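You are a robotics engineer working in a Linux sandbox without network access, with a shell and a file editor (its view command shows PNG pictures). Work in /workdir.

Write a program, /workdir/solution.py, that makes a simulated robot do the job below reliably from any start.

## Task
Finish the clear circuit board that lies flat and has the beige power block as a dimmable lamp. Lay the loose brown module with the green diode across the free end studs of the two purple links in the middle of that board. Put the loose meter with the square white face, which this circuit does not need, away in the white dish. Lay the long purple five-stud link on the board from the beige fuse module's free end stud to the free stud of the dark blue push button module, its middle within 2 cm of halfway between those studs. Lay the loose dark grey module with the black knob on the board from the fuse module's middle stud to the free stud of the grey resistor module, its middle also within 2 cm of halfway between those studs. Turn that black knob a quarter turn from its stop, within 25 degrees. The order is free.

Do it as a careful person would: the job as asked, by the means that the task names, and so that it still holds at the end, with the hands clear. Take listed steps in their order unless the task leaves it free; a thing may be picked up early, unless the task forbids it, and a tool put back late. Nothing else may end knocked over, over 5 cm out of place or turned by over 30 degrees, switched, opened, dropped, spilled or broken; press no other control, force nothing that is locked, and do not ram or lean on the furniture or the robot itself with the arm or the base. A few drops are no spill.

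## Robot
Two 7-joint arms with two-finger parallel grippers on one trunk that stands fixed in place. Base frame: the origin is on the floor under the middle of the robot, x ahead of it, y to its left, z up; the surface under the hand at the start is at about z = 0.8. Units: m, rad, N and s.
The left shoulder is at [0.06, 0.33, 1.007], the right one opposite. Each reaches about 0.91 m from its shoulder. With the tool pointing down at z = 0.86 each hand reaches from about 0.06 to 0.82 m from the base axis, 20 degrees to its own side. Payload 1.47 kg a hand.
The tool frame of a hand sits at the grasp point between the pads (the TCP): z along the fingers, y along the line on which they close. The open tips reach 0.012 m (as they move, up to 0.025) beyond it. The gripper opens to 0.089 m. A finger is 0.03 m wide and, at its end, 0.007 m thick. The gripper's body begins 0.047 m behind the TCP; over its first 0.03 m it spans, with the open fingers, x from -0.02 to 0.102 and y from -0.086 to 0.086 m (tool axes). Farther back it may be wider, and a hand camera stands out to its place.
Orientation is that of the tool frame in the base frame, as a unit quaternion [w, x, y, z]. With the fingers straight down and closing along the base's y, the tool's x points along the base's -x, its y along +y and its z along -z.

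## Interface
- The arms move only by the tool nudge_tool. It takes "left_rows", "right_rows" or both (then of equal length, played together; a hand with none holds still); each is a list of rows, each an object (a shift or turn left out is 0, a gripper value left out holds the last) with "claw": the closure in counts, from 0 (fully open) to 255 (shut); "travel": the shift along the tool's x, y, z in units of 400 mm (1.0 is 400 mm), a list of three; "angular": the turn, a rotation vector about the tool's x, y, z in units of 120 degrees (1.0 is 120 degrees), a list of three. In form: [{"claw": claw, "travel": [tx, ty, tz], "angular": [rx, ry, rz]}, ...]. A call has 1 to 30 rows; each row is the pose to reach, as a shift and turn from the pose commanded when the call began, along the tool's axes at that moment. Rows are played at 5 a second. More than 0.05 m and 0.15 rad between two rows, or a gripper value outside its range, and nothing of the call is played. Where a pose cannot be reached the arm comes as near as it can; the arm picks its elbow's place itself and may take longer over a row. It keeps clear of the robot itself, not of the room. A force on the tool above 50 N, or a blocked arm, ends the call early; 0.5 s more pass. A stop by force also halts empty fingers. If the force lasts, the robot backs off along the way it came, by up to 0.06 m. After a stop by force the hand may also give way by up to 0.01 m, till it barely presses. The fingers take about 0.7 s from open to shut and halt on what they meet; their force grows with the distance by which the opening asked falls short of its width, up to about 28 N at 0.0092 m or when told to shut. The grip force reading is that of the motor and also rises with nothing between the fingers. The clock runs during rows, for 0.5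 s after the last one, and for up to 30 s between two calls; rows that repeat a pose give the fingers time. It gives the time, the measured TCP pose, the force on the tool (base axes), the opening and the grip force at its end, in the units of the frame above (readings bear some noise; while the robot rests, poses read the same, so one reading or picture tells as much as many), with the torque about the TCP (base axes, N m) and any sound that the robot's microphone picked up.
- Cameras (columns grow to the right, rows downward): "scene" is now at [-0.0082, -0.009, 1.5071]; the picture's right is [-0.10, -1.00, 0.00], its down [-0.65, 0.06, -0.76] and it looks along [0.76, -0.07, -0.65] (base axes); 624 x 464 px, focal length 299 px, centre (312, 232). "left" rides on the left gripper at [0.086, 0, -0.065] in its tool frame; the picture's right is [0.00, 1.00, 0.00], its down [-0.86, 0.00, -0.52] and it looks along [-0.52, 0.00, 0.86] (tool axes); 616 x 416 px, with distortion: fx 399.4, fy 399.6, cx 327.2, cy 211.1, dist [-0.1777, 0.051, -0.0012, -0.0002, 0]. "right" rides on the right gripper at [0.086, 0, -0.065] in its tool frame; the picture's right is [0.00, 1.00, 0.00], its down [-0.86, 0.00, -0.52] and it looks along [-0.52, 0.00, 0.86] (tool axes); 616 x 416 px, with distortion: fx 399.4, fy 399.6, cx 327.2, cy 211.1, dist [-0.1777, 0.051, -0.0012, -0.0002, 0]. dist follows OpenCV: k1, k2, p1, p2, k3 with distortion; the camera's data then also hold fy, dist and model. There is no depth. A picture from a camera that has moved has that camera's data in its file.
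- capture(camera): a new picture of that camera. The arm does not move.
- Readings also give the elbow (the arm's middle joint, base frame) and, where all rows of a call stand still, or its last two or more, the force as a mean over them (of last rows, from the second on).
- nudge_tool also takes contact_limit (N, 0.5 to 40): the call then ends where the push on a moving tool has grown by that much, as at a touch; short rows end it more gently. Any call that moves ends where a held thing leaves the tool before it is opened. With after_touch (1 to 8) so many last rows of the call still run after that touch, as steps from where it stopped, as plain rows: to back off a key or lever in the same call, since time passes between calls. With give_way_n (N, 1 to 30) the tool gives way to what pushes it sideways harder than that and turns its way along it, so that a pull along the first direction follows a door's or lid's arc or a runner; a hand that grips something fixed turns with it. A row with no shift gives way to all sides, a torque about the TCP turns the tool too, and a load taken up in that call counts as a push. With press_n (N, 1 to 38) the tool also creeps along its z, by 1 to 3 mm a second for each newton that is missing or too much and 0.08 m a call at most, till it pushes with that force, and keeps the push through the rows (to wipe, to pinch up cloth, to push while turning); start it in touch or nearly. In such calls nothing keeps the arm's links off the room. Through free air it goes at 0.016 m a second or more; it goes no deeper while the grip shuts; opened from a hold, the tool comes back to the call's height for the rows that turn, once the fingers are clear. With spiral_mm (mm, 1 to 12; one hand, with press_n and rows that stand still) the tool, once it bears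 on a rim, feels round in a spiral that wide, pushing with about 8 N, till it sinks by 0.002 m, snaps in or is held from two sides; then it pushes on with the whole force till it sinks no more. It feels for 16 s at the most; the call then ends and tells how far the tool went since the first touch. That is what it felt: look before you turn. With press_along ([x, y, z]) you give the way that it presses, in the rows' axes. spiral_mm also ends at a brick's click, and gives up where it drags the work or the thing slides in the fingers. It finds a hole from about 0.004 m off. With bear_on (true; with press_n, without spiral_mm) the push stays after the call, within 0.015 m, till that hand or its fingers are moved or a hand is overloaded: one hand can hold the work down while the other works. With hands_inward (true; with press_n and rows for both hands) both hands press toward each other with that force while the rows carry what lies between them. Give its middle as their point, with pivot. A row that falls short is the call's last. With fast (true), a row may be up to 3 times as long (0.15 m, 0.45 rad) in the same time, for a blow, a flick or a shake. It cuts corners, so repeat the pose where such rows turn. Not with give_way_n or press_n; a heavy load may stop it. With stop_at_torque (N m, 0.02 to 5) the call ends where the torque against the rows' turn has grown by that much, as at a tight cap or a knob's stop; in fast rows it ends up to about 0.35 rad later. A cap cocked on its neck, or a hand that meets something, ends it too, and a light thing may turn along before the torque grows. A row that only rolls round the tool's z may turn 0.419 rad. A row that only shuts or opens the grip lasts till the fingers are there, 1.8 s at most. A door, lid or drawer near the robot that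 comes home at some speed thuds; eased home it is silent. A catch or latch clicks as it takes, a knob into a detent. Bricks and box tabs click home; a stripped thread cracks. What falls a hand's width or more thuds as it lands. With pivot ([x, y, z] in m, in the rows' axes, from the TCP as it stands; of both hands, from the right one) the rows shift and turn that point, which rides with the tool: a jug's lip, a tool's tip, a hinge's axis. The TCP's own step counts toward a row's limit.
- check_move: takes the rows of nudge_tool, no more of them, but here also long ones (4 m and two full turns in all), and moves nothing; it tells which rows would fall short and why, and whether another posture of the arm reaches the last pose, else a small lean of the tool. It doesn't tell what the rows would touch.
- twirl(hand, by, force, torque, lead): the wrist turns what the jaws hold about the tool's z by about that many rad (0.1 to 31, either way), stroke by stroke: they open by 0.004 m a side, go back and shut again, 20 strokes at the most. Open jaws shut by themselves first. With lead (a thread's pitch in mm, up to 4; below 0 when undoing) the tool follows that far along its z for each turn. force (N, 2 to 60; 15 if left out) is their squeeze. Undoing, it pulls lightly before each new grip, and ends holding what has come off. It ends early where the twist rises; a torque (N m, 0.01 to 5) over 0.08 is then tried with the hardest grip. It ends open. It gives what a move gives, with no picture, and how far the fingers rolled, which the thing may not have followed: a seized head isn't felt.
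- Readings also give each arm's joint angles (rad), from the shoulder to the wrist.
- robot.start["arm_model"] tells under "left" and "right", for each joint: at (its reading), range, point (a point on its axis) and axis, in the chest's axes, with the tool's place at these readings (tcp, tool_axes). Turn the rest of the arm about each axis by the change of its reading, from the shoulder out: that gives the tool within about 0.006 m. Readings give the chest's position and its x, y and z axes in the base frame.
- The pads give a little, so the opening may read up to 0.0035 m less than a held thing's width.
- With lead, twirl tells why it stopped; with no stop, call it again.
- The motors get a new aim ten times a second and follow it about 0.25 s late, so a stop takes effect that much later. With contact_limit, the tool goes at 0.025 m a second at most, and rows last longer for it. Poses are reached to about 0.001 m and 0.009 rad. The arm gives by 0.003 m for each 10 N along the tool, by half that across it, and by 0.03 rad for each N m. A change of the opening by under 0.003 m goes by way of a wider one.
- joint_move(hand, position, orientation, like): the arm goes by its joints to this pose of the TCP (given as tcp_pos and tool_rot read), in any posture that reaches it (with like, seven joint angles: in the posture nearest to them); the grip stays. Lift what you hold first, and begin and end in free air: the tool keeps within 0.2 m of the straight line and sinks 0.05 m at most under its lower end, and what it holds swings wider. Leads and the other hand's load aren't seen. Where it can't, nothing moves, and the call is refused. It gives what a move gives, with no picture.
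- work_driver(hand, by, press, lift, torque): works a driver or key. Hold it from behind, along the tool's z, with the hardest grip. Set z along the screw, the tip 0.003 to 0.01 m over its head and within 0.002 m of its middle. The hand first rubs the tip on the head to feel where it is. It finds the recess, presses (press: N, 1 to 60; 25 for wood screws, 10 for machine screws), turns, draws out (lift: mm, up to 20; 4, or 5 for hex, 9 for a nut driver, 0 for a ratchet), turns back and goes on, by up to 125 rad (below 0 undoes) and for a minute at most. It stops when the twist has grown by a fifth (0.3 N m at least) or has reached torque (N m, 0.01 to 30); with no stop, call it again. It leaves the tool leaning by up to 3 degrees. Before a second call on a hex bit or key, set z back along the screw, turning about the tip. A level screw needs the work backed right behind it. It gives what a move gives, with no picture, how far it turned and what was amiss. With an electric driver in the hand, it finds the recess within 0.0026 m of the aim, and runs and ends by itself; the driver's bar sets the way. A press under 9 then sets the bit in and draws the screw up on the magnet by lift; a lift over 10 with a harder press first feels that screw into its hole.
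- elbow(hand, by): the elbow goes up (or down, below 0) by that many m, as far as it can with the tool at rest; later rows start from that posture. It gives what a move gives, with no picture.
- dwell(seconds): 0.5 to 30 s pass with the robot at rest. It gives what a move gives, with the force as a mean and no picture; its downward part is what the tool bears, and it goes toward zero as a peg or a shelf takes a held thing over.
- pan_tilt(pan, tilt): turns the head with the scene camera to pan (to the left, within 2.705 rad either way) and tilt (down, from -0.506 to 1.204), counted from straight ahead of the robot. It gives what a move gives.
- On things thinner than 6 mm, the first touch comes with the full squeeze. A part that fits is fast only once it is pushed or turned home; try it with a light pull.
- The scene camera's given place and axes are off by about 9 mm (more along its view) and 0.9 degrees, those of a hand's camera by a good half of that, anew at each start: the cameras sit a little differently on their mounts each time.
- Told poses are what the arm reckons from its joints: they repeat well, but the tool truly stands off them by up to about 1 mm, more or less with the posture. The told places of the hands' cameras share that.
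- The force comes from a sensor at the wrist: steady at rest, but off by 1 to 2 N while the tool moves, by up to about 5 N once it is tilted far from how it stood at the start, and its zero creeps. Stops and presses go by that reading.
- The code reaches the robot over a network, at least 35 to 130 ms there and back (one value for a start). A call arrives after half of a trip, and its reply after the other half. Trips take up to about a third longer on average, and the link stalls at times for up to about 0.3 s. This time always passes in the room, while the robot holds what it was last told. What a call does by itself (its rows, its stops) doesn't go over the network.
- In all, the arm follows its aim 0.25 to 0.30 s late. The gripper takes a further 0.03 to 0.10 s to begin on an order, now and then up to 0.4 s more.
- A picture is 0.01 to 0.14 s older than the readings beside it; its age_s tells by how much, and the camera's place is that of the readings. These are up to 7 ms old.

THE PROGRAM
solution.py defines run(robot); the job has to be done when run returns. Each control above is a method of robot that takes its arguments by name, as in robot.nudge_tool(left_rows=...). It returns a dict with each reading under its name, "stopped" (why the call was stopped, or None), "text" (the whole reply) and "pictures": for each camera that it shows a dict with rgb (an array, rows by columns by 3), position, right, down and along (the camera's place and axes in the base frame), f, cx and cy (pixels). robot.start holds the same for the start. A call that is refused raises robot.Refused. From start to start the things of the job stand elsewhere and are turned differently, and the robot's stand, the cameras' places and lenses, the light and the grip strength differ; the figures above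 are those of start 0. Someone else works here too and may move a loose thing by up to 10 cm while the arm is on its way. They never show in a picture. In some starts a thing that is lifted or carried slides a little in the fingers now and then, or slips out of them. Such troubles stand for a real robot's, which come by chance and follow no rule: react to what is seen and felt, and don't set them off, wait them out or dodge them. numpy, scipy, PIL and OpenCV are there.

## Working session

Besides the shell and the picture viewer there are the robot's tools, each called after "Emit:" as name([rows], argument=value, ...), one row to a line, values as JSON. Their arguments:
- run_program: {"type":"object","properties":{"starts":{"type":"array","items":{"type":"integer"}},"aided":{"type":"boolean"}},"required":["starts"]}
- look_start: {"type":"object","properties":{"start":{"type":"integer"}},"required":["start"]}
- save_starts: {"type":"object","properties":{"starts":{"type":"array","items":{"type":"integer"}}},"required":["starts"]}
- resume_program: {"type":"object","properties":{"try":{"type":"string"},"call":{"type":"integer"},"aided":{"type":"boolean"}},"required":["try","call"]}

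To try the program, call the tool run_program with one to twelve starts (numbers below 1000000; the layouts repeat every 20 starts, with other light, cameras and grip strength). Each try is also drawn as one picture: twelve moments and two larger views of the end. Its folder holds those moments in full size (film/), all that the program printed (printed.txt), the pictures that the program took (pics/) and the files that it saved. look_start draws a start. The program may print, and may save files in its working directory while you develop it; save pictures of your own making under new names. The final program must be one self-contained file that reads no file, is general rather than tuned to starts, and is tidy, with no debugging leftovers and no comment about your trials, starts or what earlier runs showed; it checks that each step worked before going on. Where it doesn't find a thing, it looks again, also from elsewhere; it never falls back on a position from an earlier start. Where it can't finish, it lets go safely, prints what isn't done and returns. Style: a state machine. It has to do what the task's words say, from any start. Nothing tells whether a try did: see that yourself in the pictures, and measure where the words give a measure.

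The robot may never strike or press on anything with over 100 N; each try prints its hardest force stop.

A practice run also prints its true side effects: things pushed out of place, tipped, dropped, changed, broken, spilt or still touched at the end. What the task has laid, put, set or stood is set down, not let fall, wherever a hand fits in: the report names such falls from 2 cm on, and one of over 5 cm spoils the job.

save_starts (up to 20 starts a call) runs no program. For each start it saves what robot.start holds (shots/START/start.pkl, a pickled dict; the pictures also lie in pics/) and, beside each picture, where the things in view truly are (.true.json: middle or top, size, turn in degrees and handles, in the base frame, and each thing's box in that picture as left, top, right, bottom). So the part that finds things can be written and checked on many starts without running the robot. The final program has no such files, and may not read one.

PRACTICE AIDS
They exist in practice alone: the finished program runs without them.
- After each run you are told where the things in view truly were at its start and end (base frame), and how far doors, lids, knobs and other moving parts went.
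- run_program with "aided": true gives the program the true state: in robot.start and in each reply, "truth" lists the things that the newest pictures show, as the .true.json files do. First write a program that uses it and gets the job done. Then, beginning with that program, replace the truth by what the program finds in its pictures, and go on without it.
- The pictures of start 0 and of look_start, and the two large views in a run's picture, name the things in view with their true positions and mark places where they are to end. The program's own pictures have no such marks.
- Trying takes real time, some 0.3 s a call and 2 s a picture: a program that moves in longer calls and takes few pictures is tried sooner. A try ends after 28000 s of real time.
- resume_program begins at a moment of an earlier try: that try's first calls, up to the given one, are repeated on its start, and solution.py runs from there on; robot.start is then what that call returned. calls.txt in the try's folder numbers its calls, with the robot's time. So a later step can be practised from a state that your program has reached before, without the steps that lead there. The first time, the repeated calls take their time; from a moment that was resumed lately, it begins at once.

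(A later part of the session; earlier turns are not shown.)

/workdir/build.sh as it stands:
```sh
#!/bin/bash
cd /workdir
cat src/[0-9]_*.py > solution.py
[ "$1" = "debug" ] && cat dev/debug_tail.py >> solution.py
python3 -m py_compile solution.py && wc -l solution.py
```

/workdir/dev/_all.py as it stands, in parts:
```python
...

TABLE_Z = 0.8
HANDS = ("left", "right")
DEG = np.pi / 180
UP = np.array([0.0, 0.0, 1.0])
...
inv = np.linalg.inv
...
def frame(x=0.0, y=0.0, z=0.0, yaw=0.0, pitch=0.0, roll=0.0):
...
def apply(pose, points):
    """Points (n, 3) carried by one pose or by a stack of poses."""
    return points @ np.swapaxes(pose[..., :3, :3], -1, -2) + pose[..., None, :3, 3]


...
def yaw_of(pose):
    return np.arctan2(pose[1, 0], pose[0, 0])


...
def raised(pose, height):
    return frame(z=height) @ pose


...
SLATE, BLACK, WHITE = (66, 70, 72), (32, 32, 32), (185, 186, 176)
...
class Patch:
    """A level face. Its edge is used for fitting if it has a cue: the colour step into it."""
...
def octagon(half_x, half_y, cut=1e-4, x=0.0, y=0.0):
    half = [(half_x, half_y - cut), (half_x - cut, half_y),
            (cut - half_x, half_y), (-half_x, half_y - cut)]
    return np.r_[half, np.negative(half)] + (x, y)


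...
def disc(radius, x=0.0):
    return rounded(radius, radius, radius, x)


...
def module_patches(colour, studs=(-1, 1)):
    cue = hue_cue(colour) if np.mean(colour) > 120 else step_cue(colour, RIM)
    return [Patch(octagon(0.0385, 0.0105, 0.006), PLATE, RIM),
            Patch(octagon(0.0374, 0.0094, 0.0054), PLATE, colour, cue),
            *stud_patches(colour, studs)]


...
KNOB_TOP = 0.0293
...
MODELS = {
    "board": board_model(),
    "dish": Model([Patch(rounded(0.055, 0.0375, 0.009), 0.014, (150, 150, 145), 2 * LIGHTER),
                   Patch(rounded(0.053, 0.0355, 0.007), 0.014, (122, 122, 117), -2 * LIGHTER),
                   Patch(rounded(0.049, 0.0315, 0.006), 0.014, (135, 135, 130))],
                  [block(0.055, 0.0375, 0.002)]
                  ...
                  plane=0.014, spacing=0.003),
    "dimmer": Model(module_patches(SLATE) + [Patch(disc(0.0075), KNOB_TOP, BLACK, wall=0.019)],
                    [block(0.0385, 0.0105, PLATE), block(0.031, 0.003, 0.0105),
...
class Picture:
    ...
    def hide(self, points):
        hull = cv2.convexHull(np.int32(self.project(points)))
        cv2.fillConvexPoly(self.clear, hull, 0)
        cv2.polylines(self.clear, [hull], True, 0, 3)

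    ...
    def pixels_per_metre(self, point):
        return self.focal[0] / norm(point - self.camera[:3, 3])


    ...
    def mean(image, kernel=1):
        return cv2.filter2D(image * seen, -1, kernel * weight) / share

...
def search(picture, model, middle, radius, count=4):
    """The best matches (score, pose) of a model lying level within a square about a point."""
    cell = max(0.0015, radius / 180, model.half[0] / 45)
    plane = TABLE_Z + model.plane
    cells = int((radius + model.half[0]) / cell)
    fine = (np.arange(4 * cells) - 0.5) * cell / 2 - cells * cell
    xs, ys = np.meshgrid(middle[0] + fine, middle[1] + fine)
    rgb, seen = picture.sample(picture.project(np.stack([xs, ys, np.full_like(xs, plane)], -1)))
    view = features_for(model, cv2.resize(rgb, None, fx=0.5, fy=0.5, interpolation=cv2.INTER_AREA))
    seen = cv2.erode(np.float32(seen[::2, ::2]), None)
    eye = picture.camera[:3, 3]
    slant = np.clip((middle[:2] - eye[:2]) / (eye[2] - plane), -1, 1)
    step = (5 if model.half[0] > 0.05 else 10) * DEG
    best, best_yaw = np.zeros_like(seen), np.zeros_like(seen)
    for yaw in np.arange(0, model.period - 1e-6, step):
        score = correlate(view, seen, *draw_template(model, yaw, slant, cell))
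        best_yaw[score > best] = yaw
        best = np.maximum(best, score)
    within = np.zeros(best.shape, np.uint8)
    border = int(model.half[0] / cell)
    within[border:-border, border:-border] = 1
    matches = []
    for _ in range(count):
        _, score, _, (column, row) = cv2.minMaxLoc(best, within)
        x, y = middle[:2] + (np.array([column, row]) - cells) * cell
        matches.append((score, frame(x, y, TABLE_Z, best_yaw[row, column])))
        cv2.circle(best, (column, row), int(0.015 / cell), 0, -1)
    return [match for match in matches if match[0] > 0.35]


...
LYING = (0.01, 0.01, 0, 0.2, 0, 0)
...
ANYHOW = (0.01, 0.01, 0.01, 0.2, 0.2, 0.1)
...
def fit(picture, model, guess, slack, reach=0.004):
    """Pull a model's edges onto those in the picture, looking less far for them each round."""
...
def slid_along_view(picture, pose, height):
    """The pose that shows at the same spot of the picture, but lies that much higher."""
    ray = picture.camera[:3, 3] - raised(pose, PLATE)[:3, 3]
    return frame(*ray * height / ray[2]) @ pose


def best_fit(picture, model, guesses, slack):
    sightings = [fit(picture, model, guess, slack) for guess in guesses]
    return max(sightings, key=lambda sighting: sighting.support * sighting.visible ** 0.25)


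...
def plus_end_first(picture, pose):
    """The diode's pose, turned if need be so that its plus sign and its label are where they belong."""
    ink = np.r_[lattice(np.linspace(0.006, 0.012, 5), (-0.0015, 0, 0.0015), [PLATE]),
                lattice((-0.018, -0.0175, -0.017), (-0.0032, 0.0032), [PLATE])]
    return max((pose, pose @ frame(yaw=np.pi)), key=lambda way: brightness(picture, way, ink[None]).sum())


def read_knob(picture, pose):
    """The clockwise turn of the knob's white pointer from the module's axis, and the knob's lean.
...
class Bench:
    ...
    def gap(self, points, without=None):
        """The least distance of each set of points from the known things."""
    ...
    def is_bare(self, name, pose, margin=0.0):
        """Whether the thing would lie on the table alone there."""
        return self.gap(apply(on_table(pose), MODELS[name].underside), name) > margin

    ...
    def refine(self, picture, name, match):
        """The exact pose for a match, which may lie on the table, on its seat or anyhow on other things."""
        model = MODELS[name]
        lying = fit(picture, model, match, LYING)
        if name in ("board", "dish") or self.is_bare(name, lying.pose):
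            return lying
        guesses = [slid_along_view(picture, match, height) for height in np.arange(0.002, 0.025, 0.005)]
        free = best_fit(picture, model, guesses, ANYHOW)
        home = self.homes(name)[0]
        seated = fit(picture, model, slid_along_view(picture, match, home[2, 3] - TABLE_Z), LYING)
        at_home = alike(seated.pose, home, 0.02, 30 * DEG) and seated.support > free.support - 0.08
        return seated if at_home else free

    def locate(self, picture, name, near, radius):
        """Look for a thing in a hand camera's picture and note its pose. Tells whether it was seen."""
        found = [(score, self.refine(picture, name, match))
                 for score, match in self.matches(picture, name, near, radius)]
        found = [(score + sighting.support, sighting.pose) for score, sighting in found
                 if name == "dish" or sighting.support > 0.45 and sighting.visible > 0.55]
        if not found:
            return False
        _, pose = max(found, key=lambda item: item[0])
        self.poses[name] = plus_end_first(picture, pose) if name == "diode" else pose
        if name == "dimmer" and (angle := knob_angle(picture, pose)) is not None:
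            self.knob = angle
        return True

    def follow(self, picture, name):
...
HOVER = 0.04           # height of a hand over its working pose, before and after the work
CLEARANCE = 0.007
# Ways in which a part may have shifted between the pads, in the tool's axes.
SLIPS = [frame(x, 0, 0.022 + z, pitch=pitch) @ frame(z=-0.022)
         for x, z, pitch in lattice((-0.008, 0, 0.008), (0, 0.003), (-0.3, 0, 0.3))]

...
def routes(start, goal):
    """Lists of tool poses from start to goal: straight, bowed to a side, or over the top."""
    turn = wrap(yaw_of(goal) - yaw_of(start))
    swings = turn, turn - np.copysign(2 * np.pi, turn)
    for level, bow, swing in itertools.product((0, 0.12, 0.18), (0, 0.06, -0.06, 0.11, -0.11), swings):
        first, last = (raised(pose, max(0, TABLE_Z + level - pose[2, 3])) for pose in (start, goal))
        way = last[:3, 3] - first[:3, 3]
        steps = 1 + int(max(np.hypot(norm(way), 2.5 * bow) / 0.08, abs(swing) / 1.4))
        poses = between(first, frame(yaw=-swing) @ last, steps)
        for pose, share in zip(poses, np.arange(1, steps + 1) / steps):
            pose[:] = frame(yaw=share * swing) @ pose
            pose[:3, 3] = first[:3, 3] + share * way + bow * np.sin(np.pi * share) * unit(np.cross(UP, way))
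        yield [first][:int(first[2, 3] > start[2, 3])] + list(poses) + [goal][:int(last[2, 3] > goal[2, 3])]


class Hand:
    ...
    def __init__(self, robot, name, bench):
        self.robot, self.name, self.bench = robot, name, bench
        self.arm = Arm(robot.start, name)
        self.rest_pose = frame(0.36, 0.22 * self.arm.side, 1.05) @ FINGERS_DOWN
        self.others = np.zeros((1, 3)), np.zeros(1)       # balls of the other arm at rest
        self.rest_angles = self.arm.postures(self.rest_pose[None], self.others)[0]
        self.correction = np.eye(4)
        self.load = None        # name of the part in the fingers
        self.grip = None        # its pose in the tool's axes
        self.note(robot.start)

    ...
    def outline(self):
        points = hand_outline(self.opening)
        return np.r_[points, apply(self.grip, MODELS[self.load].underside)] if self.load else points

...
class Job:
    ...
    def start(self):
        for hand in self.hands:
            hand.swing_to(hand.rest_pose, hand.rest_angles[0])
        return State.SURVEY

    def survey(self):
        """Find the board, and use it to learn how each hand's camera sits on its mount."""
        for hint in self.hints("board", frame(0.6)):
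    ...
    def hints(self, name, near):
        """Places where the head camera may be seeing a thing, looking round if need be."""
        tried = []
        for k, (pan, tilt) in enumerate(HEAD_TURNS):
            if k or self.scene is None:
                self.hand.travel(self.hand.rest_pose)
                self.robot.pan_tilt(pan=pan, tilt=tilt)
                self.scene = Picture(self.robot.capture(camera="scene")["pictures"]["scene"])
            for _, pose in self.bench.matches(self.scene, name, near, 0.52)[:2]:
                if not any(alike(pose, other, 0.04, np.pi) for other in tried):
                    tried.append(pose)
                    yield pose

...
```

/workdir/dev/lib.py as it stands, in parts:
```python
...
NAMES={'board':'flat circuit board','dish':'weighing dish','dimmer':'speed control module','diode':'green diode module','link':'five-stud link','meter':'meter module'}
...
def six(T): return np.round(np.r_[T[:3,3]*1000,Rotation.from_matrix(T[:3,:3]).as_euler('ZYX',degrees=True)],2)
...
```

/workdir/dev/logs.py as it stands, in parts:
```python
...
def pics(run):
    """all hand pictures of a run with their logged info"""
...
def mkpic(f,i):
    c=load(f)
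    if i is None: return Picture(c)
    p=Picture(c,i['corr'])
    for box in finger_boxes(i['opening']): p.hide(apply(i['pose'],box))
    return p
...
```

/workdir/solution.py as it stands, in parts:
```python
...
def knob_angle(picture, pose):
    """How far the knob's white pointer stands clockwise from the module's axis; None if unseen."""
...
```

View /workdir/dev/a.png

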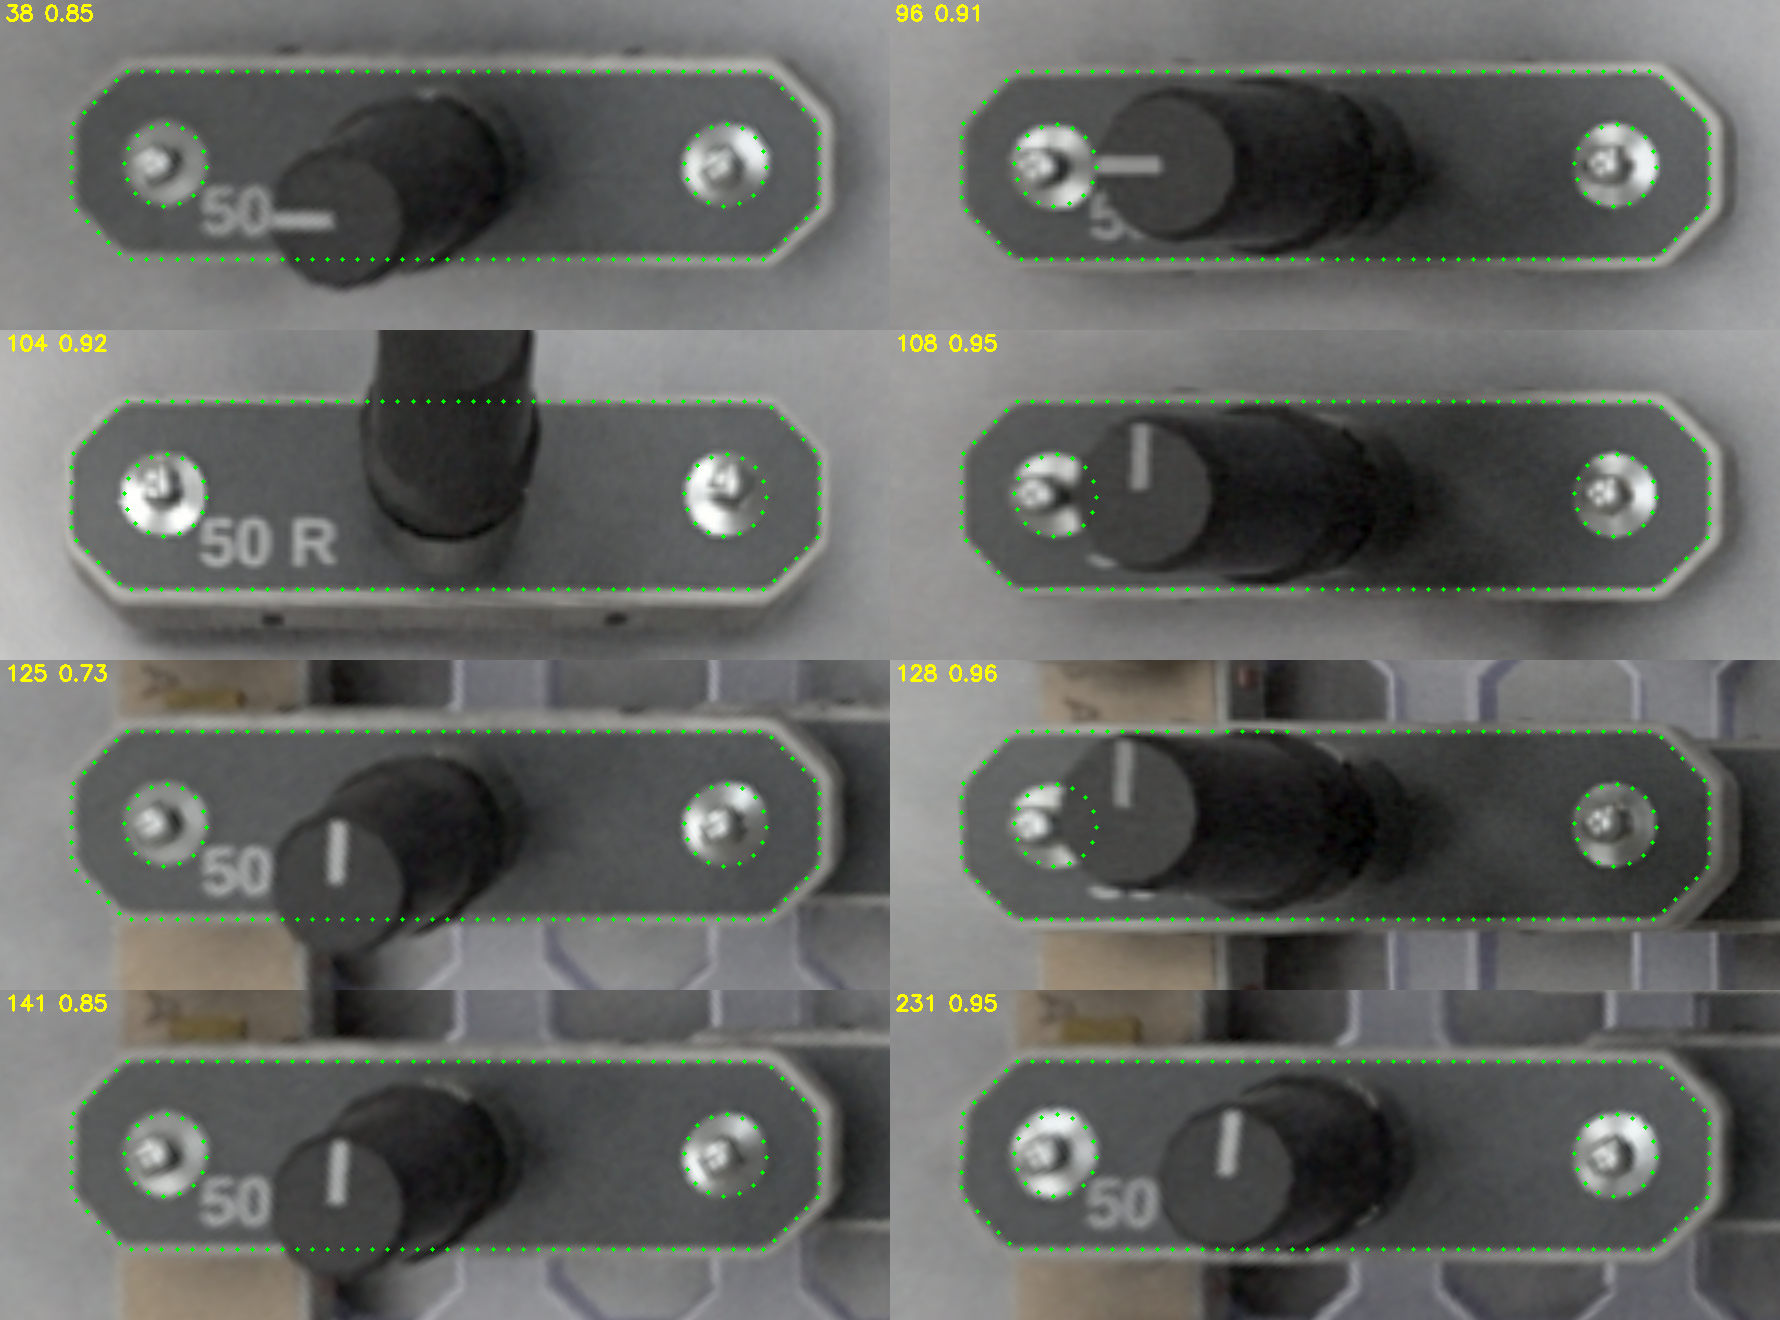

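```bash
cd /workdir && cat > dev/ed.py <<'E'
def sub(f,a,b):
    import glob
    f=glob.glob(f'/workdir/src/{f}_*.py')[0] if isinstance(f,int) else f
    s=open(f).read(); assert s.count(a)==1,(f,a,s.count(a)); open(f,'w').write(s.replace(a,b))
E
cat > dev/t10.py <<'E'
from logs import *
def tp(i,n):
    t=i['truth'].get(NAMES[n])
    return None if t is None else frame(*t['centre'][:2],t['foot_top_z'][0],(t['yaw']+(90 if n=='board' else 0))*DEG)
R={}
for run in sys.argv[1:]:
  for n,f,i in pics(run):
    if i and i['state']!='survey':
        p=mkpic(f,i)
        for name in MODELS:
            g=tp(i,name)
            if g is None or name==i['load'] or i['truth'][NAMES[name]]['tilt']>1: continue
            s=fit(p,MODELS[name],g,LYING,.002)
            if s.visible<.8 or s.support<.5 or p.pixels_per_metre(g[:3,3])<1400: continue
            fr=fit(p,MODELS[name],s.pose,ANYHOW,.002)
            R.setdefault(name,[]).append([p.pixels_per_metre(g[:3,3])/1000,s.support,fr.support,*six(inv(g)@s.pose)[[0,1,3]],*six(inv(g)@fr.pose)[[2,4,5]]])
for k,v in R.items():
    v=np.array(v); print(k,len(v),'ppm sup supfree x y yaw | z pitch roll\n  ',v.mean(0).round(2),'\n  ',v.std(0).round(2), 'minsup',v[:,1].min().round(2))
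E
cd dev; python3 t10.py 8; python3 -c "
from ed import *
sub(3,'/ (rgb.mean(axis=2)[:, 2:-2] + 15) *','/ (rgb.mean(axis=(1, 2))[:, None] + 15) *')"; python3 t10.py 8
```

```text
dish 6 ppm sup supfree x y yaw | z pitch roll
   [2.52 0.8  0.84 0.25 0.48 0.92 0.39 0.14 0.24] 
   [0.6  0.11 0.06 0.15 0.23 0.05 0.11 0.07 0.47] minsup 0.62
dimmer 6 ppm sup supfree x y yaw | z pitch roll
   [ 2.41  0.86  0.95 -0.62  0.08  0.64 -2.68  1.39  0.75] 
   [0.31 0.08 0.03 0.23 0.25 0.3  1.2  0.88 2.02] minsup 0.72
link 9 ppm sup supfree x y yaw | z pitch roll
   [ 2.11  0.81  0.82  0.3  -0.26  0.   -1.4  -0.54  0.62] 
   [0.36 0.11 0.11 0.44 0.67 0.42 0.96 0.65 4.02] minsup 0.64
meter 6 ppm sup supfree x y yaw | z pitch roll
   [ 2.13  0.79  0.83  0.2   0.3   0.15 -0.16  0.55 -1.06] 
   [0.39 0.1  0.05 0.38 0.63 0.26 0.85 1.09 1.41] minsup 0.7
diode 4 ppm sup supfree x y yaw | z pitch roll
   [ 2.17  0.8   0.94 -0.36  0.2   0.25 -4.05  0.16  0.09] 
   [0.22 0.12 0.04 0.22 0.4  0.63 0.23 2.42 2.03] minsup 0.6
board 1 ppm sup supfree x y yaw | z pitch roll
   [ 1.93  0.57  0.59 -0.59  0.25 -0.15 -0.77  0.22  0.21] 
   [0. 0. 0. 0. 0. 0. 0. 0. 0.] minsup 0.57
dish 5 ppm sup supfree x y yaw | z pitch roll
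   [ 2.47  0.82  0.83  0.37  0.51  0.9  -0.05 -0.06  0.21] 
   [0.65 0.07 0.07 0.08 0.26 0.06 0.32 0.09 0.42] minsup 0.69
dimmer 6 ppm sup supfree x y yaw | z pitch roll
   [ 2.41  0.95  0.95 -0.55  0.09  0.69 -1.44  0.82  0.44] 
   [0.31 0.03 0.03 0.25 0.22 0.22 0.91 0.57 1.47] minsup 0.91
link 9 ppm sup supfree x y yaw | z pitch roll
   [ 2.11  0.86  0.86  0.29 -0.19 -0.02 -0.42 -0.13 -0.6 ] 
   [0.36 0.11 0.11 0.39 0.53 0.41 0.56 0.32 2.78] minsup 0.71
meter 6 ppm sup supfree x y yaw | z pitch roll
   [ 2.13  0.98  0.99  0.22  0.26  0.15 -1.17 -0.29 -0.3 ] 
   [0.39 0.01 0.01 0.39 0.49 0.22 0.7  0.72 0.58] minsup 0.96
diode 4 ppm sup supfree x y yaw | z pitch roll
   [ 2.17  0.98  1.   -0.41  0.28 -0.01 -2.66  0.07 -0.21] 
   [0.22 0.01 0.01 0.32 0.23 0.49 0.54 1.99 1.15] minsup 0.96
board 1 ppm sup supfree x y yaw | z pitch roll
   [ 1.93  0.6   0.6  -0.58  0.1  -0.14 -0.33  0.24  0.2 ] 
   [0. 0. 0. 0. 0. 0. 0. 0. 0.] minsup 0.6
```

```bash
cd /workdir/dev && python3 - <<'E'
from ed import *
sub(2,'octagon(0.0374, 0.0094, 0.0054)','octagon(0.0373, 0.0093, 0.0053)')
sub(2,'Patch(disc(0.0075), KNOB_TOP, BLACK, wall=0.019)','Patch(disc(0.007), KNOB_TOP, BLACK, wall=0.022)')
sub(1,'TABLE_Z = 0.8\n','TABLE_Z = 0.8\nREACH = 0.92       # from the robot\'s axis; what lies farther off is no part of the job\n')
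sub(3,'''    within[border:-border, border:-border] = 1
''','''    within[border:-border, border:-border] = 1
    best *= np.hypot(xs, ys)[::2, ::2] < REACH
''')
sub(5,'''        seated = fit(picture, model, slid_along_view(picture, match, home[2, 3] - TABLE_Z), LYING)
''','''        guesses = [slid_along_view(picture, frame(*pose[:3, 3], yaw_of(pose)), home[2, 3] - pose[2, 3])
                   for pose in (match, free.pose)]
        seated = best_fit(picture, model, guesses, LYING)
''')
sub(5,'''        self.poses[name] = plus_end_first(picture, pose) if name == "diode" else pose
        if name == "dimmer" and (angle := knob_angle(picture, pose)) is not None:
            self.knob = angle
        return True
''','''        if name == "dimmer" and (reading := read_knob(picture, pose)):
            self.knob, lean = reading
            pose = pose if self.is_bare(name, pose) else pose @ frame(roll=-lean)
        self.poses[name] = plus_end_first(picture, pose) if name == "diode" else pose
        return True
''')
sub(6,'''    for level, bow, swing in itertools.product((0, 0.12, 0.18), (0, 0.06, -0.06, 0.11, -0.11), swings):
        first, last = (raised(pose, max(0, TABLE_Z + level - pose[2, 3])) for pose in (start, goal))
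''','''    for (level, back), bow, swing in itertools.product(CLIMBS, BOWS, swings):
        first, last = (frame(*max(0, TABLE_Z + level - pose[2, 3]) * np.array([-back, 0, 1])) @ pose
                       for pose in (start, goal))
''')
sub(6,'''CLEARANCE = 0.007
''','''CLEARANCE = 0.007
CLIMBS = ((0, 0), (0.12, 0), (0.12, 1), (0.18, 0), (0.18, 1))    # least height of a route, slant toward the robot
BOWS = (0, 0.06, -0.06, 0.11, -0.11)
''')
sub(6,'frame(0.36, 0.22 * self.arm.side, 1.05)','frame(0.38, 0.22 * self.arm.side, 1.15)')
sub(8,'''            for _, pose in self.bench.matches(self.scene, name, near, 0.52)[:2]:
''','''                for hand in self.hands:
                    self.scene.hide(apply(hand.pose, hand.outline()))
            matches = self.bench.matches(self.scene, name, near, 0.52)
            matches.sort(key=lambda match: -match[0] - 0.15 * self.bench.is_bare(name, match[1], -0.01))
            for _, pose in matches[:2]:
''')
E
python3 t9.py
```

```text
 0 cal 0.3 cal 0.0 knob r 0 | dimmer r [0 0 0 0] r0 g16 | link r [-28 180   0   0] r0 g18 | meter r [  0 180  10   0] r0 g15 | diode r [0 0 0 0] r20 g16 1s
 1 cal 0.0 cal 0.0 knob r 0 | dimmer r [0 0 0 0] r0 g18 | link r [-28 180   0   0] r0 g16 | meter r [  0 -90  20   0] r7 g17 | diode l [  0 180   0   0] r7 g46 1s
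 2 cal 0.0 cal 0.0 knob r 0 | dimmer r [0 0 0 0] r0 g16 | link r [-28 180   0   0] r0 g16 | meter r [0 0 0 0] r0 g16 | diode l [  0 180   0   0] r7 g46 1s
 3 cal 0.3 cal 0.0 knob r 0 | dimmer r [0 0 0 0] r0 g16 | link r [-28 180   0   0] r0 g18 | meter r [0 0 0 0] r0 g17 | diode l [  0   0 -10   0] r6 g44 1s
 4 cal 0.3 cal 0.3 knob l 0 | dimmer r [0 0 0 0] r0 g17 | link r [  27 -155   30    0] r0 g17 | meter r [  0 -90  30   0] r1 g4 | diode r [ -1   0 -30   0] r8 g18 2s
 5 cal 0.0 cal 0.0 knob r 0 | dimmer r [0 0 0 0] r0 g13 | link r [-28   0   0   0] r5 g11 | meter r [  0 180  10   0] r0 g11 | diode l [0 0 0 0] r6 g45 2s
 6 cal 0.3 cal 0.3 knob r 0 | dimmer r [0 0 0 0] r0 g9 | link r [-28   0  10   0] r3 g7 | meter r [  0 -90  20   0] r0 g4 | diode l [0 0 0 0] r20 g43 1s
 7 cal 1.1 cal 0.3 knob r 0 | dimmer r [0 0 0 0] r0 g22 | link r [  0 179  10  -6] r3 g22 | meter r [  0 -90  20   0] r1 g21 | diode r [  0   1 -10  -6] r20 g21 2s
 8 cal 0.0 cal 0.0 knob r 0 | dimmer r [0 0 0 0] r0 g16 | link r [-28 180   0   0] r0 g19 | meter r [0 0 0 0] r1 g15 | diode l [0 0 0 0] r6 g46 1s
 9 cal 0.0 cal 0.0 knob r 0 | dimmer r [0 0 0 0] r0 g13 | link r [-28   0   0   0] r1 g11 | meter r [0 0 0 0] r0 g12 | diode l [0 0 0 0] r8 g44 1s
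10 cal 0.0 cal 0.0 knob r 0 | dimmer r [0 0 0 0] r0 g16 | link r [-28 180   0   0] r0 g19 | meter r [0 0 0 0] r0 g16 | diode l [  0   0 -10   0] r6 g44 1s
11 cal 0.3 cal 0.3 knob r 0 | dimmer r [0 0 0 0] r0 g16 | link r [-28 180   0   0] r0 g16 | meter r [  0 -90  20   0] r1 g17 | diode l [  0   0 -20   0] r10 g42 1s
12 cal 0.3 cal 0.0 knob r 0 | dimmer r [0 0 0 0] r0 g23 | link r [-28 180   0   0] r0 g21 | meter r [  0 180  20   0] r0 g15 | diode r [  0 180   0   0] r8 g19 1s
13 cal 0.0 cal 0.0 knob r 0 | dimmer r [0 0 0 0] r0 g16 | link r [-28 180   0   0] r0 g16 | meter r [0 0 0 0] r0 g16 | diode l [0 0 0 0] r6 g46 1s
14 cal 0.3 cal 0.3 knob r 0 | dimmer r [0 0 0 0] r0 g12 | link r [-28   0   0   0] r21 g11 | meter r [  0  90 -20   0] r0 g14 | diode l [  0   0 -10   0] r10 g43 2s
15 cal 0.3 cal 0.3 knob r 0 | dimmer r [0 0 0 0] r0 g9 | link r [-28   0  10   0] r3 g7 | meter r [  0 -90  20   0] r0 g4 | diode l [  0   0 -10   0] r10 g43 1s
16 cal 0.0 cal 0.0 knob r 0 | dimmer r [0 0 0 0] r0 g13 | link r [-28   0   0   0] r5 g11 | meter r [0 0 0 0] r0 g12 | diode l [  0 180  10   0] r6 g44 2s
17 cal 0.0 cal 0.0 knob r 0 | dimmer r [0 0 0 0] r0 g13 | link r [-28   0   0   0] r5 g11 | meter r [0 0 0 0] r0 g12 | diode l [0 0 0 0] r6 g45 1s
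18 cal 0.0 cal 0.0 knob r 0 | dimmer r [0 0 0 0] r0 g16 | link r [-28 180   0   0] r0 g19 | meter r [  0 180  20   0] r0 g10 | diode l [ 0  0 10  0] r20 g47 2s
19 cal 0.0 cal 0.0 knob r 0 | dimmer r [0 0 0 0] r0 g13 | link r [-28   0   0   0] r5 g11 | meter r [0 0 0 0] r1 g11 | diode l [0 0 0 0] r6 g45 1s
```

```bash
cd /workdir/dev && python3 - <<'E'
from ed import *
sub(8,'''self.bench.is_bare(name, match[1], -0.01))''','''(self.bench.gap(match[1][None, :3, 3], name) > 0))''')
E
cd ..; ./build.sh debug
```

```text
1437 solution.py
```

Emit:
run_program(starts=[4,7,6,0], aided=true)

```text
start 4: the program ran to its end; ended at 1600 s after 1232 calls; force stops 0; side effects: none; picture: runs/009_start4/film.png
truly, at the start (base frame, m): green diode module middle [0.7, 0.15, 0.805], turned 0.0 degrees; middle diode gap top [0.756, -0.051, 0.818], turned -90.0 degrees; meter module middle [0.842, -0.204, 0.809], turned -90.0 degrees; weighing dish top [0.468, -0.444, 0.802], turned 3.0 degrees; five-stud link middle [0.798, -0.249, 0.805], turned -90.0 degrees; flat circuit board middle [0.798, -0.051, 0.804], turned -90.0 degrees; speed control module middle [0.57, -0.11, 0.806], turned 0.0 degrees; speed knob middle [0.57, -0.11, 0.821], turned to 0.0 degrees (shut 0.0, open 180.0); weighing dish middle [0.468, -0.444, 0.807], turned 3.0 degrees; fuse module middle [0.672, -0.079, 0.809], turned -90.0 degrees; reed switch module middle [0.701, 0.722, 0.817], turned -90.0 degrees; slide switch module middle [0.672, -0.023, 0.816], turned -90.0 degrees
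truly, at the end (base frame, m): green diode module middle [0.7, 0.15, 0.805], turned 0.0 degrees; middle diode gap top [0.756, -0.051, 0.818], turned -90.0 degrees; meter module middle [0.842, -0.204, 0.809], turned -90.0 degrees; weighing dish top [0.468, -0.444, 0.802], turned 3.0 degrees; five-stud link middle [0.798, -0.249, 0.805], turned -90.0 degrees; flat circuit board middle [0.798, -0.051, 0.804], turned -90.0 degrees; speed control module middle [0.57, -0.11, 0.806], turned 0.0 degrees; speed knob middle [0.57, -0.11, 0.821], turned to 0.0 degrees (shut 0.0, open 180.0); weighing dish middle [0.468, -0.444, 0.807], turned 3.0 degrees
truly, parts that move: speed knob turns from 0 (shut) to 180 (open) degrees: 0 at the start, 0 to 0 on the way, 0 at the end; supply switch turns from -12 (shut) to 12 (open) degrees: -12 at the start, -12 to -12 on the way, -12 at the end; slide switch slides from 0 (shut) to 6 (open) mm: 0 at the start, 0 to 0 on the way, 0 at the end
== recover dish call 1112 t=1447.3 cpu=383
== find dish call 1112 t=1447.3 cpu=383
        matches dish [(0.85, 0.472, -0.421, 5)]
FIND: it found no way there; nothing moved
== recover dish call 1121 t=1459.2 cpu=387
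== find dish call 1121 t=1459.2 cpu=387
        matches dish [(0.86, 0.472, -0.421, 5)]
FIND: it found no way there; nothing moved
== recover dish call 1130 t=1470.9 cpu=390
== find dish call 1130 t=1470.9 cpu=390
        matches dish [(0.86, 0.472, -0.421, 5)]
FIND: it found no way there; nothing moved
== recover dish call 1139 t=1482.7 cpu=393
== find dish call 1139 t=1482.7 cpu=393
        matches dish [(0.86, 0.472, -0.421, 5)]
FIND: it found no way there; nothing moved
== recover dish call 1148 t=1494.0 cpu=396
== find dish call 1148 t=1494.0 cpu=396
        matches dish [(0.85, 0.472, -0.421, 5)]
FIND: it found no way there; nothing moved
== recover dish call 1157 t=1505.8 cpu=399
== find dish call 1157 t=1505.8 cpu=399
        matches dish [(0.86, 0.472, -0.421, 5)]
FIND: it found no way there; nothing moved
== recover dish call 1166 t=1517.1 cpu=402
== find dish call 1166 t=1517.1 cpu=402
        matches dish [(0.86, 0.472, -0.421, 5)]
FIND: it found no way there; nothing moved
== recover dish call 1175 t=1528.3 cpu=405
== find dish call 1175 t=1528.3 cpu=405
        matches dish [(0.86, 0.472, -0.421, 5)]
FIND: it found no way there; nothing moved
== recover dish call 1184 t=1539.5 cpu=407
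== find dish call 1184 t=1539.5 cpu=407
        matches dish [(0.85, 0.472, -0.421, 5)]
FIND: it found no way there; nothing moved
== recover dish call 1193 t=1550.9 cpu=410
== find dish call 1193 t=1550.9 cpu=410
        matches dish [(0.86, 0.472, -0.421, 5)]
FIND: it found no way there; nothing moved
== recover dish call 1202 t=1562.0 cpu=413
== find dish call 1202 t=1562.0 cpu=413
        matches dish [(0.86, 0.472, -0.421, 5)]
FIND: it found no way there; nothing moved
== recover dish call 1211 t=1573.6 cpu=416
== find dish call 1211 t=1573.6 cpu=416
        matches dish [(0.86, 0.472, -0.421, 5)]
FIND: it found no way there; nothing moved
== recover dish call 1220 t=1585.1 cpu=419
== find dish call 1220 t=1585.1 cpu=419
        matches dish [(0.86, 0.472, -0.421, 5)]
FIND: it found no way there; nothing moved
== finish dish call 1229 t=1596.1 cpu=421
Not done: the dimmer is not in its place; the link is not in its place; the meter is not in its place; the diode is not in its place; the knob is not at a quarter turn
calls 1232 t 1599.9 cpu 421

start 7: the program ran to its end; ended at 344 s after 226 calls; force stops 0; side effects: none; picture: runs/009_start7/film.png
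truly, at the start (base frame, m): green diode module middle [0.698, 0.066, 0.805], turned 92.0 degrees; middle diode gap top [0.756, -0.101, 0.818], turned -90.0 degrees; meter module middle [0.842, -0.254, 0.809], turned -90.0 degrees; weighing dish top [0.538, -0.296, 0.802], turned 164.0 degrees; five-stud link middle [0.78, -0.32, 0.805], turned -90.0 degrees; flat circuit board middle [0.798, -0.101, 0.804], turned -90.0 degrees; speed control module middle [0.57, -0.16, 0.806], turned 0.0 degrees; speed knob middle [0.57, -0.16, 0.821], turned to 0.0 degrees (shut 0.0, open 180.0); weighing dish middle [0.538, -0.296, 0.807], turned 164.0 degrees; reed switch module middle [0.701, 0.672, 0.817], turned -90.0 degrees; three-stud link middle [0.757, 0.672, 0.816], turned -90.0 degrees; battery block middle [0.729, 0.714, 0.816], turned -90.0 degrees
truly, at the end (base frame, m): green diode module middle [0.757, -0.1, 0.826], turned -1.0 degrees; middle diode gap top [0.757, -0.1, 0.818], turned -90.0 degrees; meter module middle [0.538, -0.296, 0.813], turned 164.0 degrees; weighing dish top [0.538, -0.296, 0.802], turned 164.0 degrees; five-stud link middle [0.728, -0.156, 0.818], turned 0.0 degrees; flat circuit board middle [0.799, -0.1, 0.804], turned -90.0 degrees; speed control module middle [0.701, -0.128, 0.819], turned 0.0 degrees; speed knob middle [0.701, -0.127, 0.834], turned to 90.1 degrees (shut 0.0, open 180.0); weighing dish middle [0.538, -0.296, 0.807], turned 164.0 degrees
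truly, parts that move: speed knob turns from 0 (shut) to 180 (open) degrees: 0 at the start, 0 to 90.2 on the way, 90.1 at the end; slide switch slides from 0 (shut) to 6 (open) mm: 0 at the start, 0 to 0 on the way, 0 at the end; supply switch turns from -12 (shut) to 12 (open) degrees: -12 at the start, -12 to -12 on the way, -12 at the end; push button slides from 0 (shut) to 2 (open) mm: -0 at the start, -0 to -0 on the way, -0 at the end; meter needle turns from 0 (shut) to 95 (open) degrees: 0 at the start, 0 to 0.1 on the way, 0.1 at the end
an [-1.8  0.1 -3.6  0.   0.6  4.9] w 0.0211 ERR [ 1.  -0.6 -1.3] yaw -0.7 tilt 0.4/2  off [-0.  -0.3  8.2 -0.3 -0.   0.4]
    [208] follow board True sup 0.79 [ 799.8 -100.8  800.    -0.4    0.     0. ] ERR [ 0.8 -0.8 -0.5] yaw -0.4 tilt 0.0/0 
== set_down diode call 208 t=316.3 cpu=62
      [209] nudge_tool stopped: stopped in row 14 (right hand): the force on the tool changed by as much as was asked; the commanded pose now lies on the row's line, as far along as 
    lowered: part z 0.8195 off [-1.2 -1.   3.5  0.   0.   0.4] [-0.3  0.   0.4]
== find diode call 211 t=323.6 cpu=62
        matches diode [(0.71, 0.754, -0.101, 0), (0.63, 0.704, -0.023, 0), (0.59, 0.686, -0.025, 150), (0.56, 0.719, -0.025, 40)]
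        refine diode [ 758.3 -100.5  820.    -0.8    0.     0. ] sup 0.99 vis 1.00
        refine diode [707.6 -26.7 810.9   0.7   3.   -0.1] sup 0.38 vis 1.00
        refine diode [698.  -34.5 823.9 149.6   4.8  -0.1] sup 0.16 vis 0.93
        refine diode [720.6 -32.5 812.   40.2   3.1   0.9] sup 0.18 vis 1.00
    [214] locate diode True [ 758.3 -100.5  820.    -0.8    0.     0. ] ERR [ 1.3 -0.5 -0.5] yaw 0.2 tilt 0.0/0  home True 
== find dimmer call 214 t=326.2 cpu=63
        matches dimmer [(0.61, 0.696, -0.13, 0)]
        refine dimmer [ 702.3 -128.   813.    -0.4    0.     0. ] sup 1.00 vis 1.00
    [216] locate dimmer True [ 702.3 -128.   813.    -0.4    0.    -5.1] ERR [ 1.3  0.5 -0. ] yaw -0.4 tilt 5.1/6 90.1 home True knob 89.99999999999997
== find link call 216 t=328.9 cpu=65
        matches link [(0.76, 0.725, -0.158, 0), (0.72, 0.753, -0.158, 0), (0.72, 0.782, -0.158, 0), (0.62, 0.695, -0.158, 0)]
        refine link [ 728.9 -156.1  813.    -0.5    0.     0. ] sup 0.84 vis 1.00
        refine link [ 756.3 -156.6  811.    -0.6    1.2   -0.9] sup 0.75 vis 0.83
        refine link [ 783.8 -157.1  808.7   -0.9    3.    -0. ] sup 0.75 vis 0.63
        refine link [ 700.4 -155.9  812.    -0.4    0.4    0.4] sup 0.60 vis 1.00
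    [218] locate link True [ 728.9 -156.1  813.    -0.5    0.     0. ] ERR [ 0.9 -0.1  0. ] yaw -0.5 tilt 0.0/4  home True 
== find meter call 218 t=331.5 cpu=66
        matches meter [(0.77, 0.539, -0.297, 160)]
        refine meter [ 539.1 -296.4  802.   164.3    0.     0. ] sup 1.00 vis 1.00
    [222] locate meter True [ 539.1 -296.4  802.   164.3    0.     0. ] ERR [ 1.1 -0.4 -1.5] yaw 0.3 tilt 0.0/0  home True 
== finish meter call 222 t=338.0 cpu=67
All parts are in place and the knob is set.
calls 226 t 344.2 cpu 67

start 6: the program ran to its end; ended at 320 s after 215 calls; force stops 0; side effects: none; picture: runs/009_start6/film.png
truly, at the start (base frame, m): green diode module middle [0.667, 0.226, 0.805], turned 103.0 degrees; middle diode gap top [0.706, 0.049, 0.818], turned -90.0 degrees; meter module middle [0.792, -0.104, 0.809], turned -90.0 degrees; weighing dish top [0.579, -0.364, 0.802], turned 49.0 degrees; five-stud link middle [0.72, -0.178, 0.805], turned -90.0 degrees; flat circuit board middle [0.748, 0.049, 0.804], turned -90.0 degrees; speed control module middle [0.52, -0.01, 0.806], turned 0.0 degrees; speed knob middle [0.52, -0.01, 0.821], turned to 0.0 degrees (shut 0.0, open 180.0); slide switch module middle [0.622, 0.077, 0.816], turned -90.0 degrees; power plug middle [0.656, 0.13, 0.839], turned -90.0 degrees; weighing dish middle [0.579, -0.364, 0.807], turned 49.0 degrees; fuse module middle [0.622, 0.021, 0.809], turned -90.0 degrees
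truly, at the end (base frame, m): green diode module middle [0.706, 0.049, 0.826], turned 0.0 degrees; middle diode gap top [0.706, 0.049, 0.818], turned -90.0 degrees; meter module middle [0.579, -0.364, 0.813], turned -131.0 degrees; weighing dish top [0.579, -0.364, 0.802], turned 49.0 degrees; five-stud link middle [0.678, -0.007, 0.818], turned 0.0 degrees; flat circuit board middle [0.748, 0.049, 0.804], turned -90.0 degrees; speed control module middle [0.65, 0.021, 0.819], turned -1.0 degrees; speed knob middle [0.65, 0.021, 0.834], turned to 86.7 degrees (shut 0.0, open 180.0); weighing dish middle [0.579, -0.364, 0.807], turned 49.0 degrees; power plug middle [0.656, 0.13, 0.839], turned -90.0 degrees; slide switch middle [0.622, 0.08, 0.825], slid to 0.0 (shut 0.0, open 0.006); slide switch module middle [0.622, 0.077, 0.816], turned -90.0 degrees; power block middle [0.65, 0.119, 0.817], turned -90.0 degrees
truly, parts that move: speed knob turns from 0 (shut) to 180 (open) degrees: 0 at the start, 0 to 88.2 on the way, 86.7 at the end; supply switch turns from -12 (shut) to 12 (open) degrees: -12 at the start, -12 to -12 on the way, -12 at the end; slide switch slides from 0 (shut) to 6 (open) mm: 0 at the start, 0 to 0 on the way, 0 at the end; push button slides from 0 (shut) to 2 (open) mm: -0 at the start, -0 to -0 on the way, -0 at the end; meter needle turns from 0 (shut) to 95 (open) degrees: 0 at the start, 0 to 0.2 on the way, 0.1 at the end
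 [ 2.  -0.  -0.5] yaw -0.6 tilt 0.0/0 
    [190] held diode vs plan [-1.1 -0.3  0.2 -0.6  1.   0.1] w 0.0209 ERR [ 0.2 -0.1 -0.2] yaw -0.5 tilt 0.4/0  off [-0.8 -0.5  8.3  0.1  0.2  0.3]
    [190] follow board True sup 0.75 [749.7  48.4 800.   -0.6   0.    0. ] ERR [ 1.7 -0.6 -0.5] yaw -0.6 tilt 0.0/0 
== set_down diode call 190 t=284.0 cpu=51
      [191] nudge_tool stopped: stopped in row 14 (left hand): the force on the tool changed by as much as was asked; the commanded pose now lies on the row's line, as far along as t
    lowered: part z 0.821 off [-0.7  0.6  5.   0.1  0.1  0.3] [ 0.2 -0.1  0.5]
== find diode call 193 t=291.2 cpu=51
        matches diode [(0.77, 0.702, 0.051, 0), (0.62, 0.654, 0.128, 0), (0.58, 0.686, 0.051, -180), (0.56, 0.669, 0.126, 40)]
        refine diode [707.8  49.6 820.   -0.4   0.    0. ] sup 1.00 vis 1.00
        refine diode [657.8 121.5 813.1  -1.   -0.6   0.9] sup 0.33 vis 1.00
        refine diode [691.4  49.7 820.  179.7   0.    0. ] sup 0.49 vis 1.00
        refine diode [676.5 111.4 823.6  40.9   2.9  -1. ] sup 0.15 vis 1.00
    [196] locate diode True [707.8  49.6 820.   -0.4   0.    0. ] ERR [ 1.8  0.6 -0.5] yaw -0.4 tilt 0.0/0  home True 
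== find dimmer call 196 t=293.9 cpu=53
        matches dimmer [(0.53, 0.646, 0.023, 0)]
        refine dimmer [651.3  20.1 813.   -2.    0.    0. ] sup 0.95 vis 1.00
    [198] locate dimmer True [651.3  20.1 813.   -2.    0.   -0.5] ERR [ 1.3 -0.8 -0. ] yaw -1.0 tilt 0.5/0 86.7 home True knob 86.99999999999996
== find link call 198 t=296.8 cpu=54
        matches link [(0.69, 0.675, -0.006, 0), (0.61, 0.647, -0.006, 0), (0.59, 0.705, -0.006, 0), (0.54, 0.734, -0.006, 0)]
        refine link [679.1  -7.  813.   -0.6   0.    0. ] sup 0.90 vis 1.00
        refine link [650.9  -6.3 812.6  -0.5   0.7   3.6] sup 0.63 vis 1.00
        refine link [707.   -6.9 812.7  -0.6   0.8   3.7] sup 0.64 vis 1.00
        refine link [735.   -7.3 812.5  -0.6   0.7   3.3] sup 0.56 vis 0.78
    [200] locate link True [679.1  -7.  813.   -0.6   0.    0. ] ERR [ 1.1 -0.   0. ] yaw -0.6 tilt 0.0/0  home True 
== find meter call 200 t=299.6 cpu=56
        matches meter [(0.82, 0.58, -0.366, 50)]
        refine meter [ 580.2 -364.1  802.    49.1    0.     0. ] sup 1.00 vis 1.00
    [211] locate meter True [ 580.2 -364.1  802.    49.1    0.     0. ] ERR [ 1.2 -0.1 -1.5] yaw 0.1 tilt 0.0/0  home True 
== finish meter call 211 t=314.0 cpu=57
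All parts are in place and the knob is set.
calls 215 t 319.8 cpu 57

start 0: the program ran to its end; ended at 279 s after 183 calls; force stops 0; side effects: none; picture: runs/009_start0/film.png
truly, at the start (base frame, m): green diode module middle [0.619, 0.104, 0.805], turned 102.0 degrees; middle diode gap top [0.656, -0.051, 0.818], turned -90.0 degrees; meter module middle [0.742, -0.204, 0.809], turned -90.0 degrees; weighing dish top [0.497, -0.31, 0.802], turned 141.0 degrees; five-stud link middle [0.668, -0.284, 0.805], turned -90.0 degrees; flat circuit board middle [0.698, -0.051, 0.804], turned -90.0 degrees; speed control module middle [0.47, -0.11, 0.806], turned 0.0 degrees; speed knob middle [0.47, -0.11, 0.821], turned to 0.0 degrees (shut 0.0, open 180.0); weighing dish middle [0.497, -0.31, 0.807], turned 141.0 degrees; power plug middle [0.607, 0.03, 0.839], turned -90.0 degrees; fuse module middle [0.572, -0.079, 0.809], turned -90.0 degrees; slide switch middle [0.572, -0.02, 0.825], slid to 0.0 (shut 0.0, open 0.006); slide switch module middle [0.572, -0.023, 0.816], turned -90.0 degrees; power block middle [0.601, 0.019, 0.817], turned -90.0 degrees; three-stud link middle [0.628, -0.023, 0.816], turned -90.0 degrees; clear spacer middle [0.628, -0.051, 0.809], turned -90.0 degrees
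truly, at the end (base frame, m): green diode module middle [0.657, -0.051, 0.826], turned 0.0 degrees; middle diode gap top [0.656, -0.051, 0.818], turned -90.0 degrees; meter module middle [0.496, -0.31, 0.813], turned 141.0 degrees; weighing dish top [0.497, -0.31, 0.802], turned 141.0 degrees; five-stud link middle [0.629, -0.108, 0.818], turned -180.0 degrees; flat circuit board middle [0.698, -0.051, 0.804], turned -90.0 degrees; speed control module middle [0.601, -0.079, 0.819], turned 0.0 degrees; speed knob middle [0.601, -0.081, 0.834], turned to 89.1 degrees (shut 0.0, open 180.0); weighing dish middle [0.497, -0.31, 0.807], turned 141.0 degrees; fuse module middle [0.572, -0.079, 0.809], turned -90.0 degrees; slide switch middle [0.572, -0.02, 0.825], slid to 0.0 (shut 0.0, open 0.006); power plug middle [0.607, 0.03, 0.839], turned -90.0 degrees; slide switch module middle [0.572, -0.023, 0.816], turned -90.0 degrees
truly, parts that move: speed knob turns from 0 (shut) to 180 (open) degrees: 0 at the start, 0 to 89.2 on the way, 89.1 at the end; slide switch slides from 0 (shut) to 6 (open) mm: 0 at the start, 0 to 0 on the way, 0 at the end; push button slides from 0 (shut) to 2 (open) mm: -0 at the start, -0 to -0 on the way, -0 at the end; meter needle turns from 0 (shut) to 95 (open) degrees: 0 at the start, 0 to 0.1 on the way, 0 at the end
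[164] held diode vs plan [-0.5 -0.  -0.2  0.1  0.  -0.1] w 0.0207 ERR [-0.6 -2.  -0.3] yaw 0.1 tilt 0.2/0  off [-0.1 -0.6  8.2  0.1 -0.1 -0.1]
    [164] follow board True sup 0.70 [698.7 -52.6 800.    0.    0.    0. ] ERR [ 0.7 -1.6 -0.5] yaw 0.0 tilt 0.0/0 
== set_down diode call 164 t=253.7 cpu=51
      [165] nudge_tool stopped: stopped in row 13 (right hand): the force on the tool changed by as much as was asked; the commanded pose now lies on the row's line, as far along as 
    lowered: part z 0.8195 off [-0.5  1.4  3.5  0.  -0.2 -0.1] [ 0.7 -0.3  0.5]
== find diode call 167 t=260.4 cpu=51
        matches diode [(0.78, 0.647, -0.057, 0), (0.6, 0.605, 0.019, 30), (0.6, 0.662, -0.056, -180), (0.58, 0.631, -0.057, -180)]
        refine diode [657.4 -52.2 820.    0.2   0.    0. ] sup 1.00 vis 1.00
        refine diode [612.6  15.8 812.2  26.3  -2.6   0.9] sup 0.22 vis 1.00
        refine diode [ 670.3  -52.1  820.  -179.8    0.     0. ] sup 0.54 vis 1.00
        refine diode [ 644.1  -52.2  820.  -179.9    0.     0. ] sup 0.49 vis 1.00
    [170] locate diode True [657.4 -52.2 820.    0.2   0.    0. ] ERR [ 0.4 -1.2 -0.5] yaw 0.2 tilt 0.0/1  home True 
== find dimmer call 170 t=262.9 cpu=53
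        matches dimmer [(0.59, 0.595, -0.084, 0)]
        refine dimmer [600.1 -80.5 811.7   0.    0.8   5.9] sup 0.91 vis 1.00
    [172] locate dimmer True [600.1 -80.5 811.7   0.    0.8   6.5] ERR [-0.8 -2.1 -1.3] yaw 0.0 tilt 6.5/6 89.1 home True knob 89.99999999999997
== find link call 172 t=265.8 cpu=54
        matches link [(0.78, 0.623, -0.112, 0), (0.69, 0.652, -0.11, 0), (0.67, 0.595, -0.112, 0), (0.61, 0.68, -0.11, 0)]
        refine link [ 629.1 -108.9  813.     0.1    0.     0. ] sup 0.88 vis 1.00
        refine link [ 655.6 -110.2  809.    -0.3    2.3   -6. ] sup 0.68 vis 1.00
        refine link [ 597.4 -110.3  807.4   -0.4    3.    -2.3] sup 0.65 vis 1.00
        refine link [ 682.4 -110.7  804.3   -0.9    6.1   -3.2] sup 0.63 vis 0.80
    [174] locate link True [ 629.1 -108.9  813.     0.1    0.     0. ] ERR [ 0.1 -0.9  0. ] yaw 0.1 tilt 0.0/0  home True 
== find meter call 174 t=268.2 cpu=56
        matches meter [(0.82, 0.494, -0.311, 140)]
        refine meter [ 496.2 -310.7  802.   140.7    0.     0. ] sup 0.98 vis 1.00
    [179] locate meter True [ 496.2 -310.7  802.   140.7    0.     0. ] ERR [ 0.2 -0.7 -1.5] yaw -0.3 tilt 0.0/0  home True 
== finish meter call 179 t=274.3 cpu=56
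All parts are in place and the knob is set.
calls 183 t 279.1 cpu 56
```

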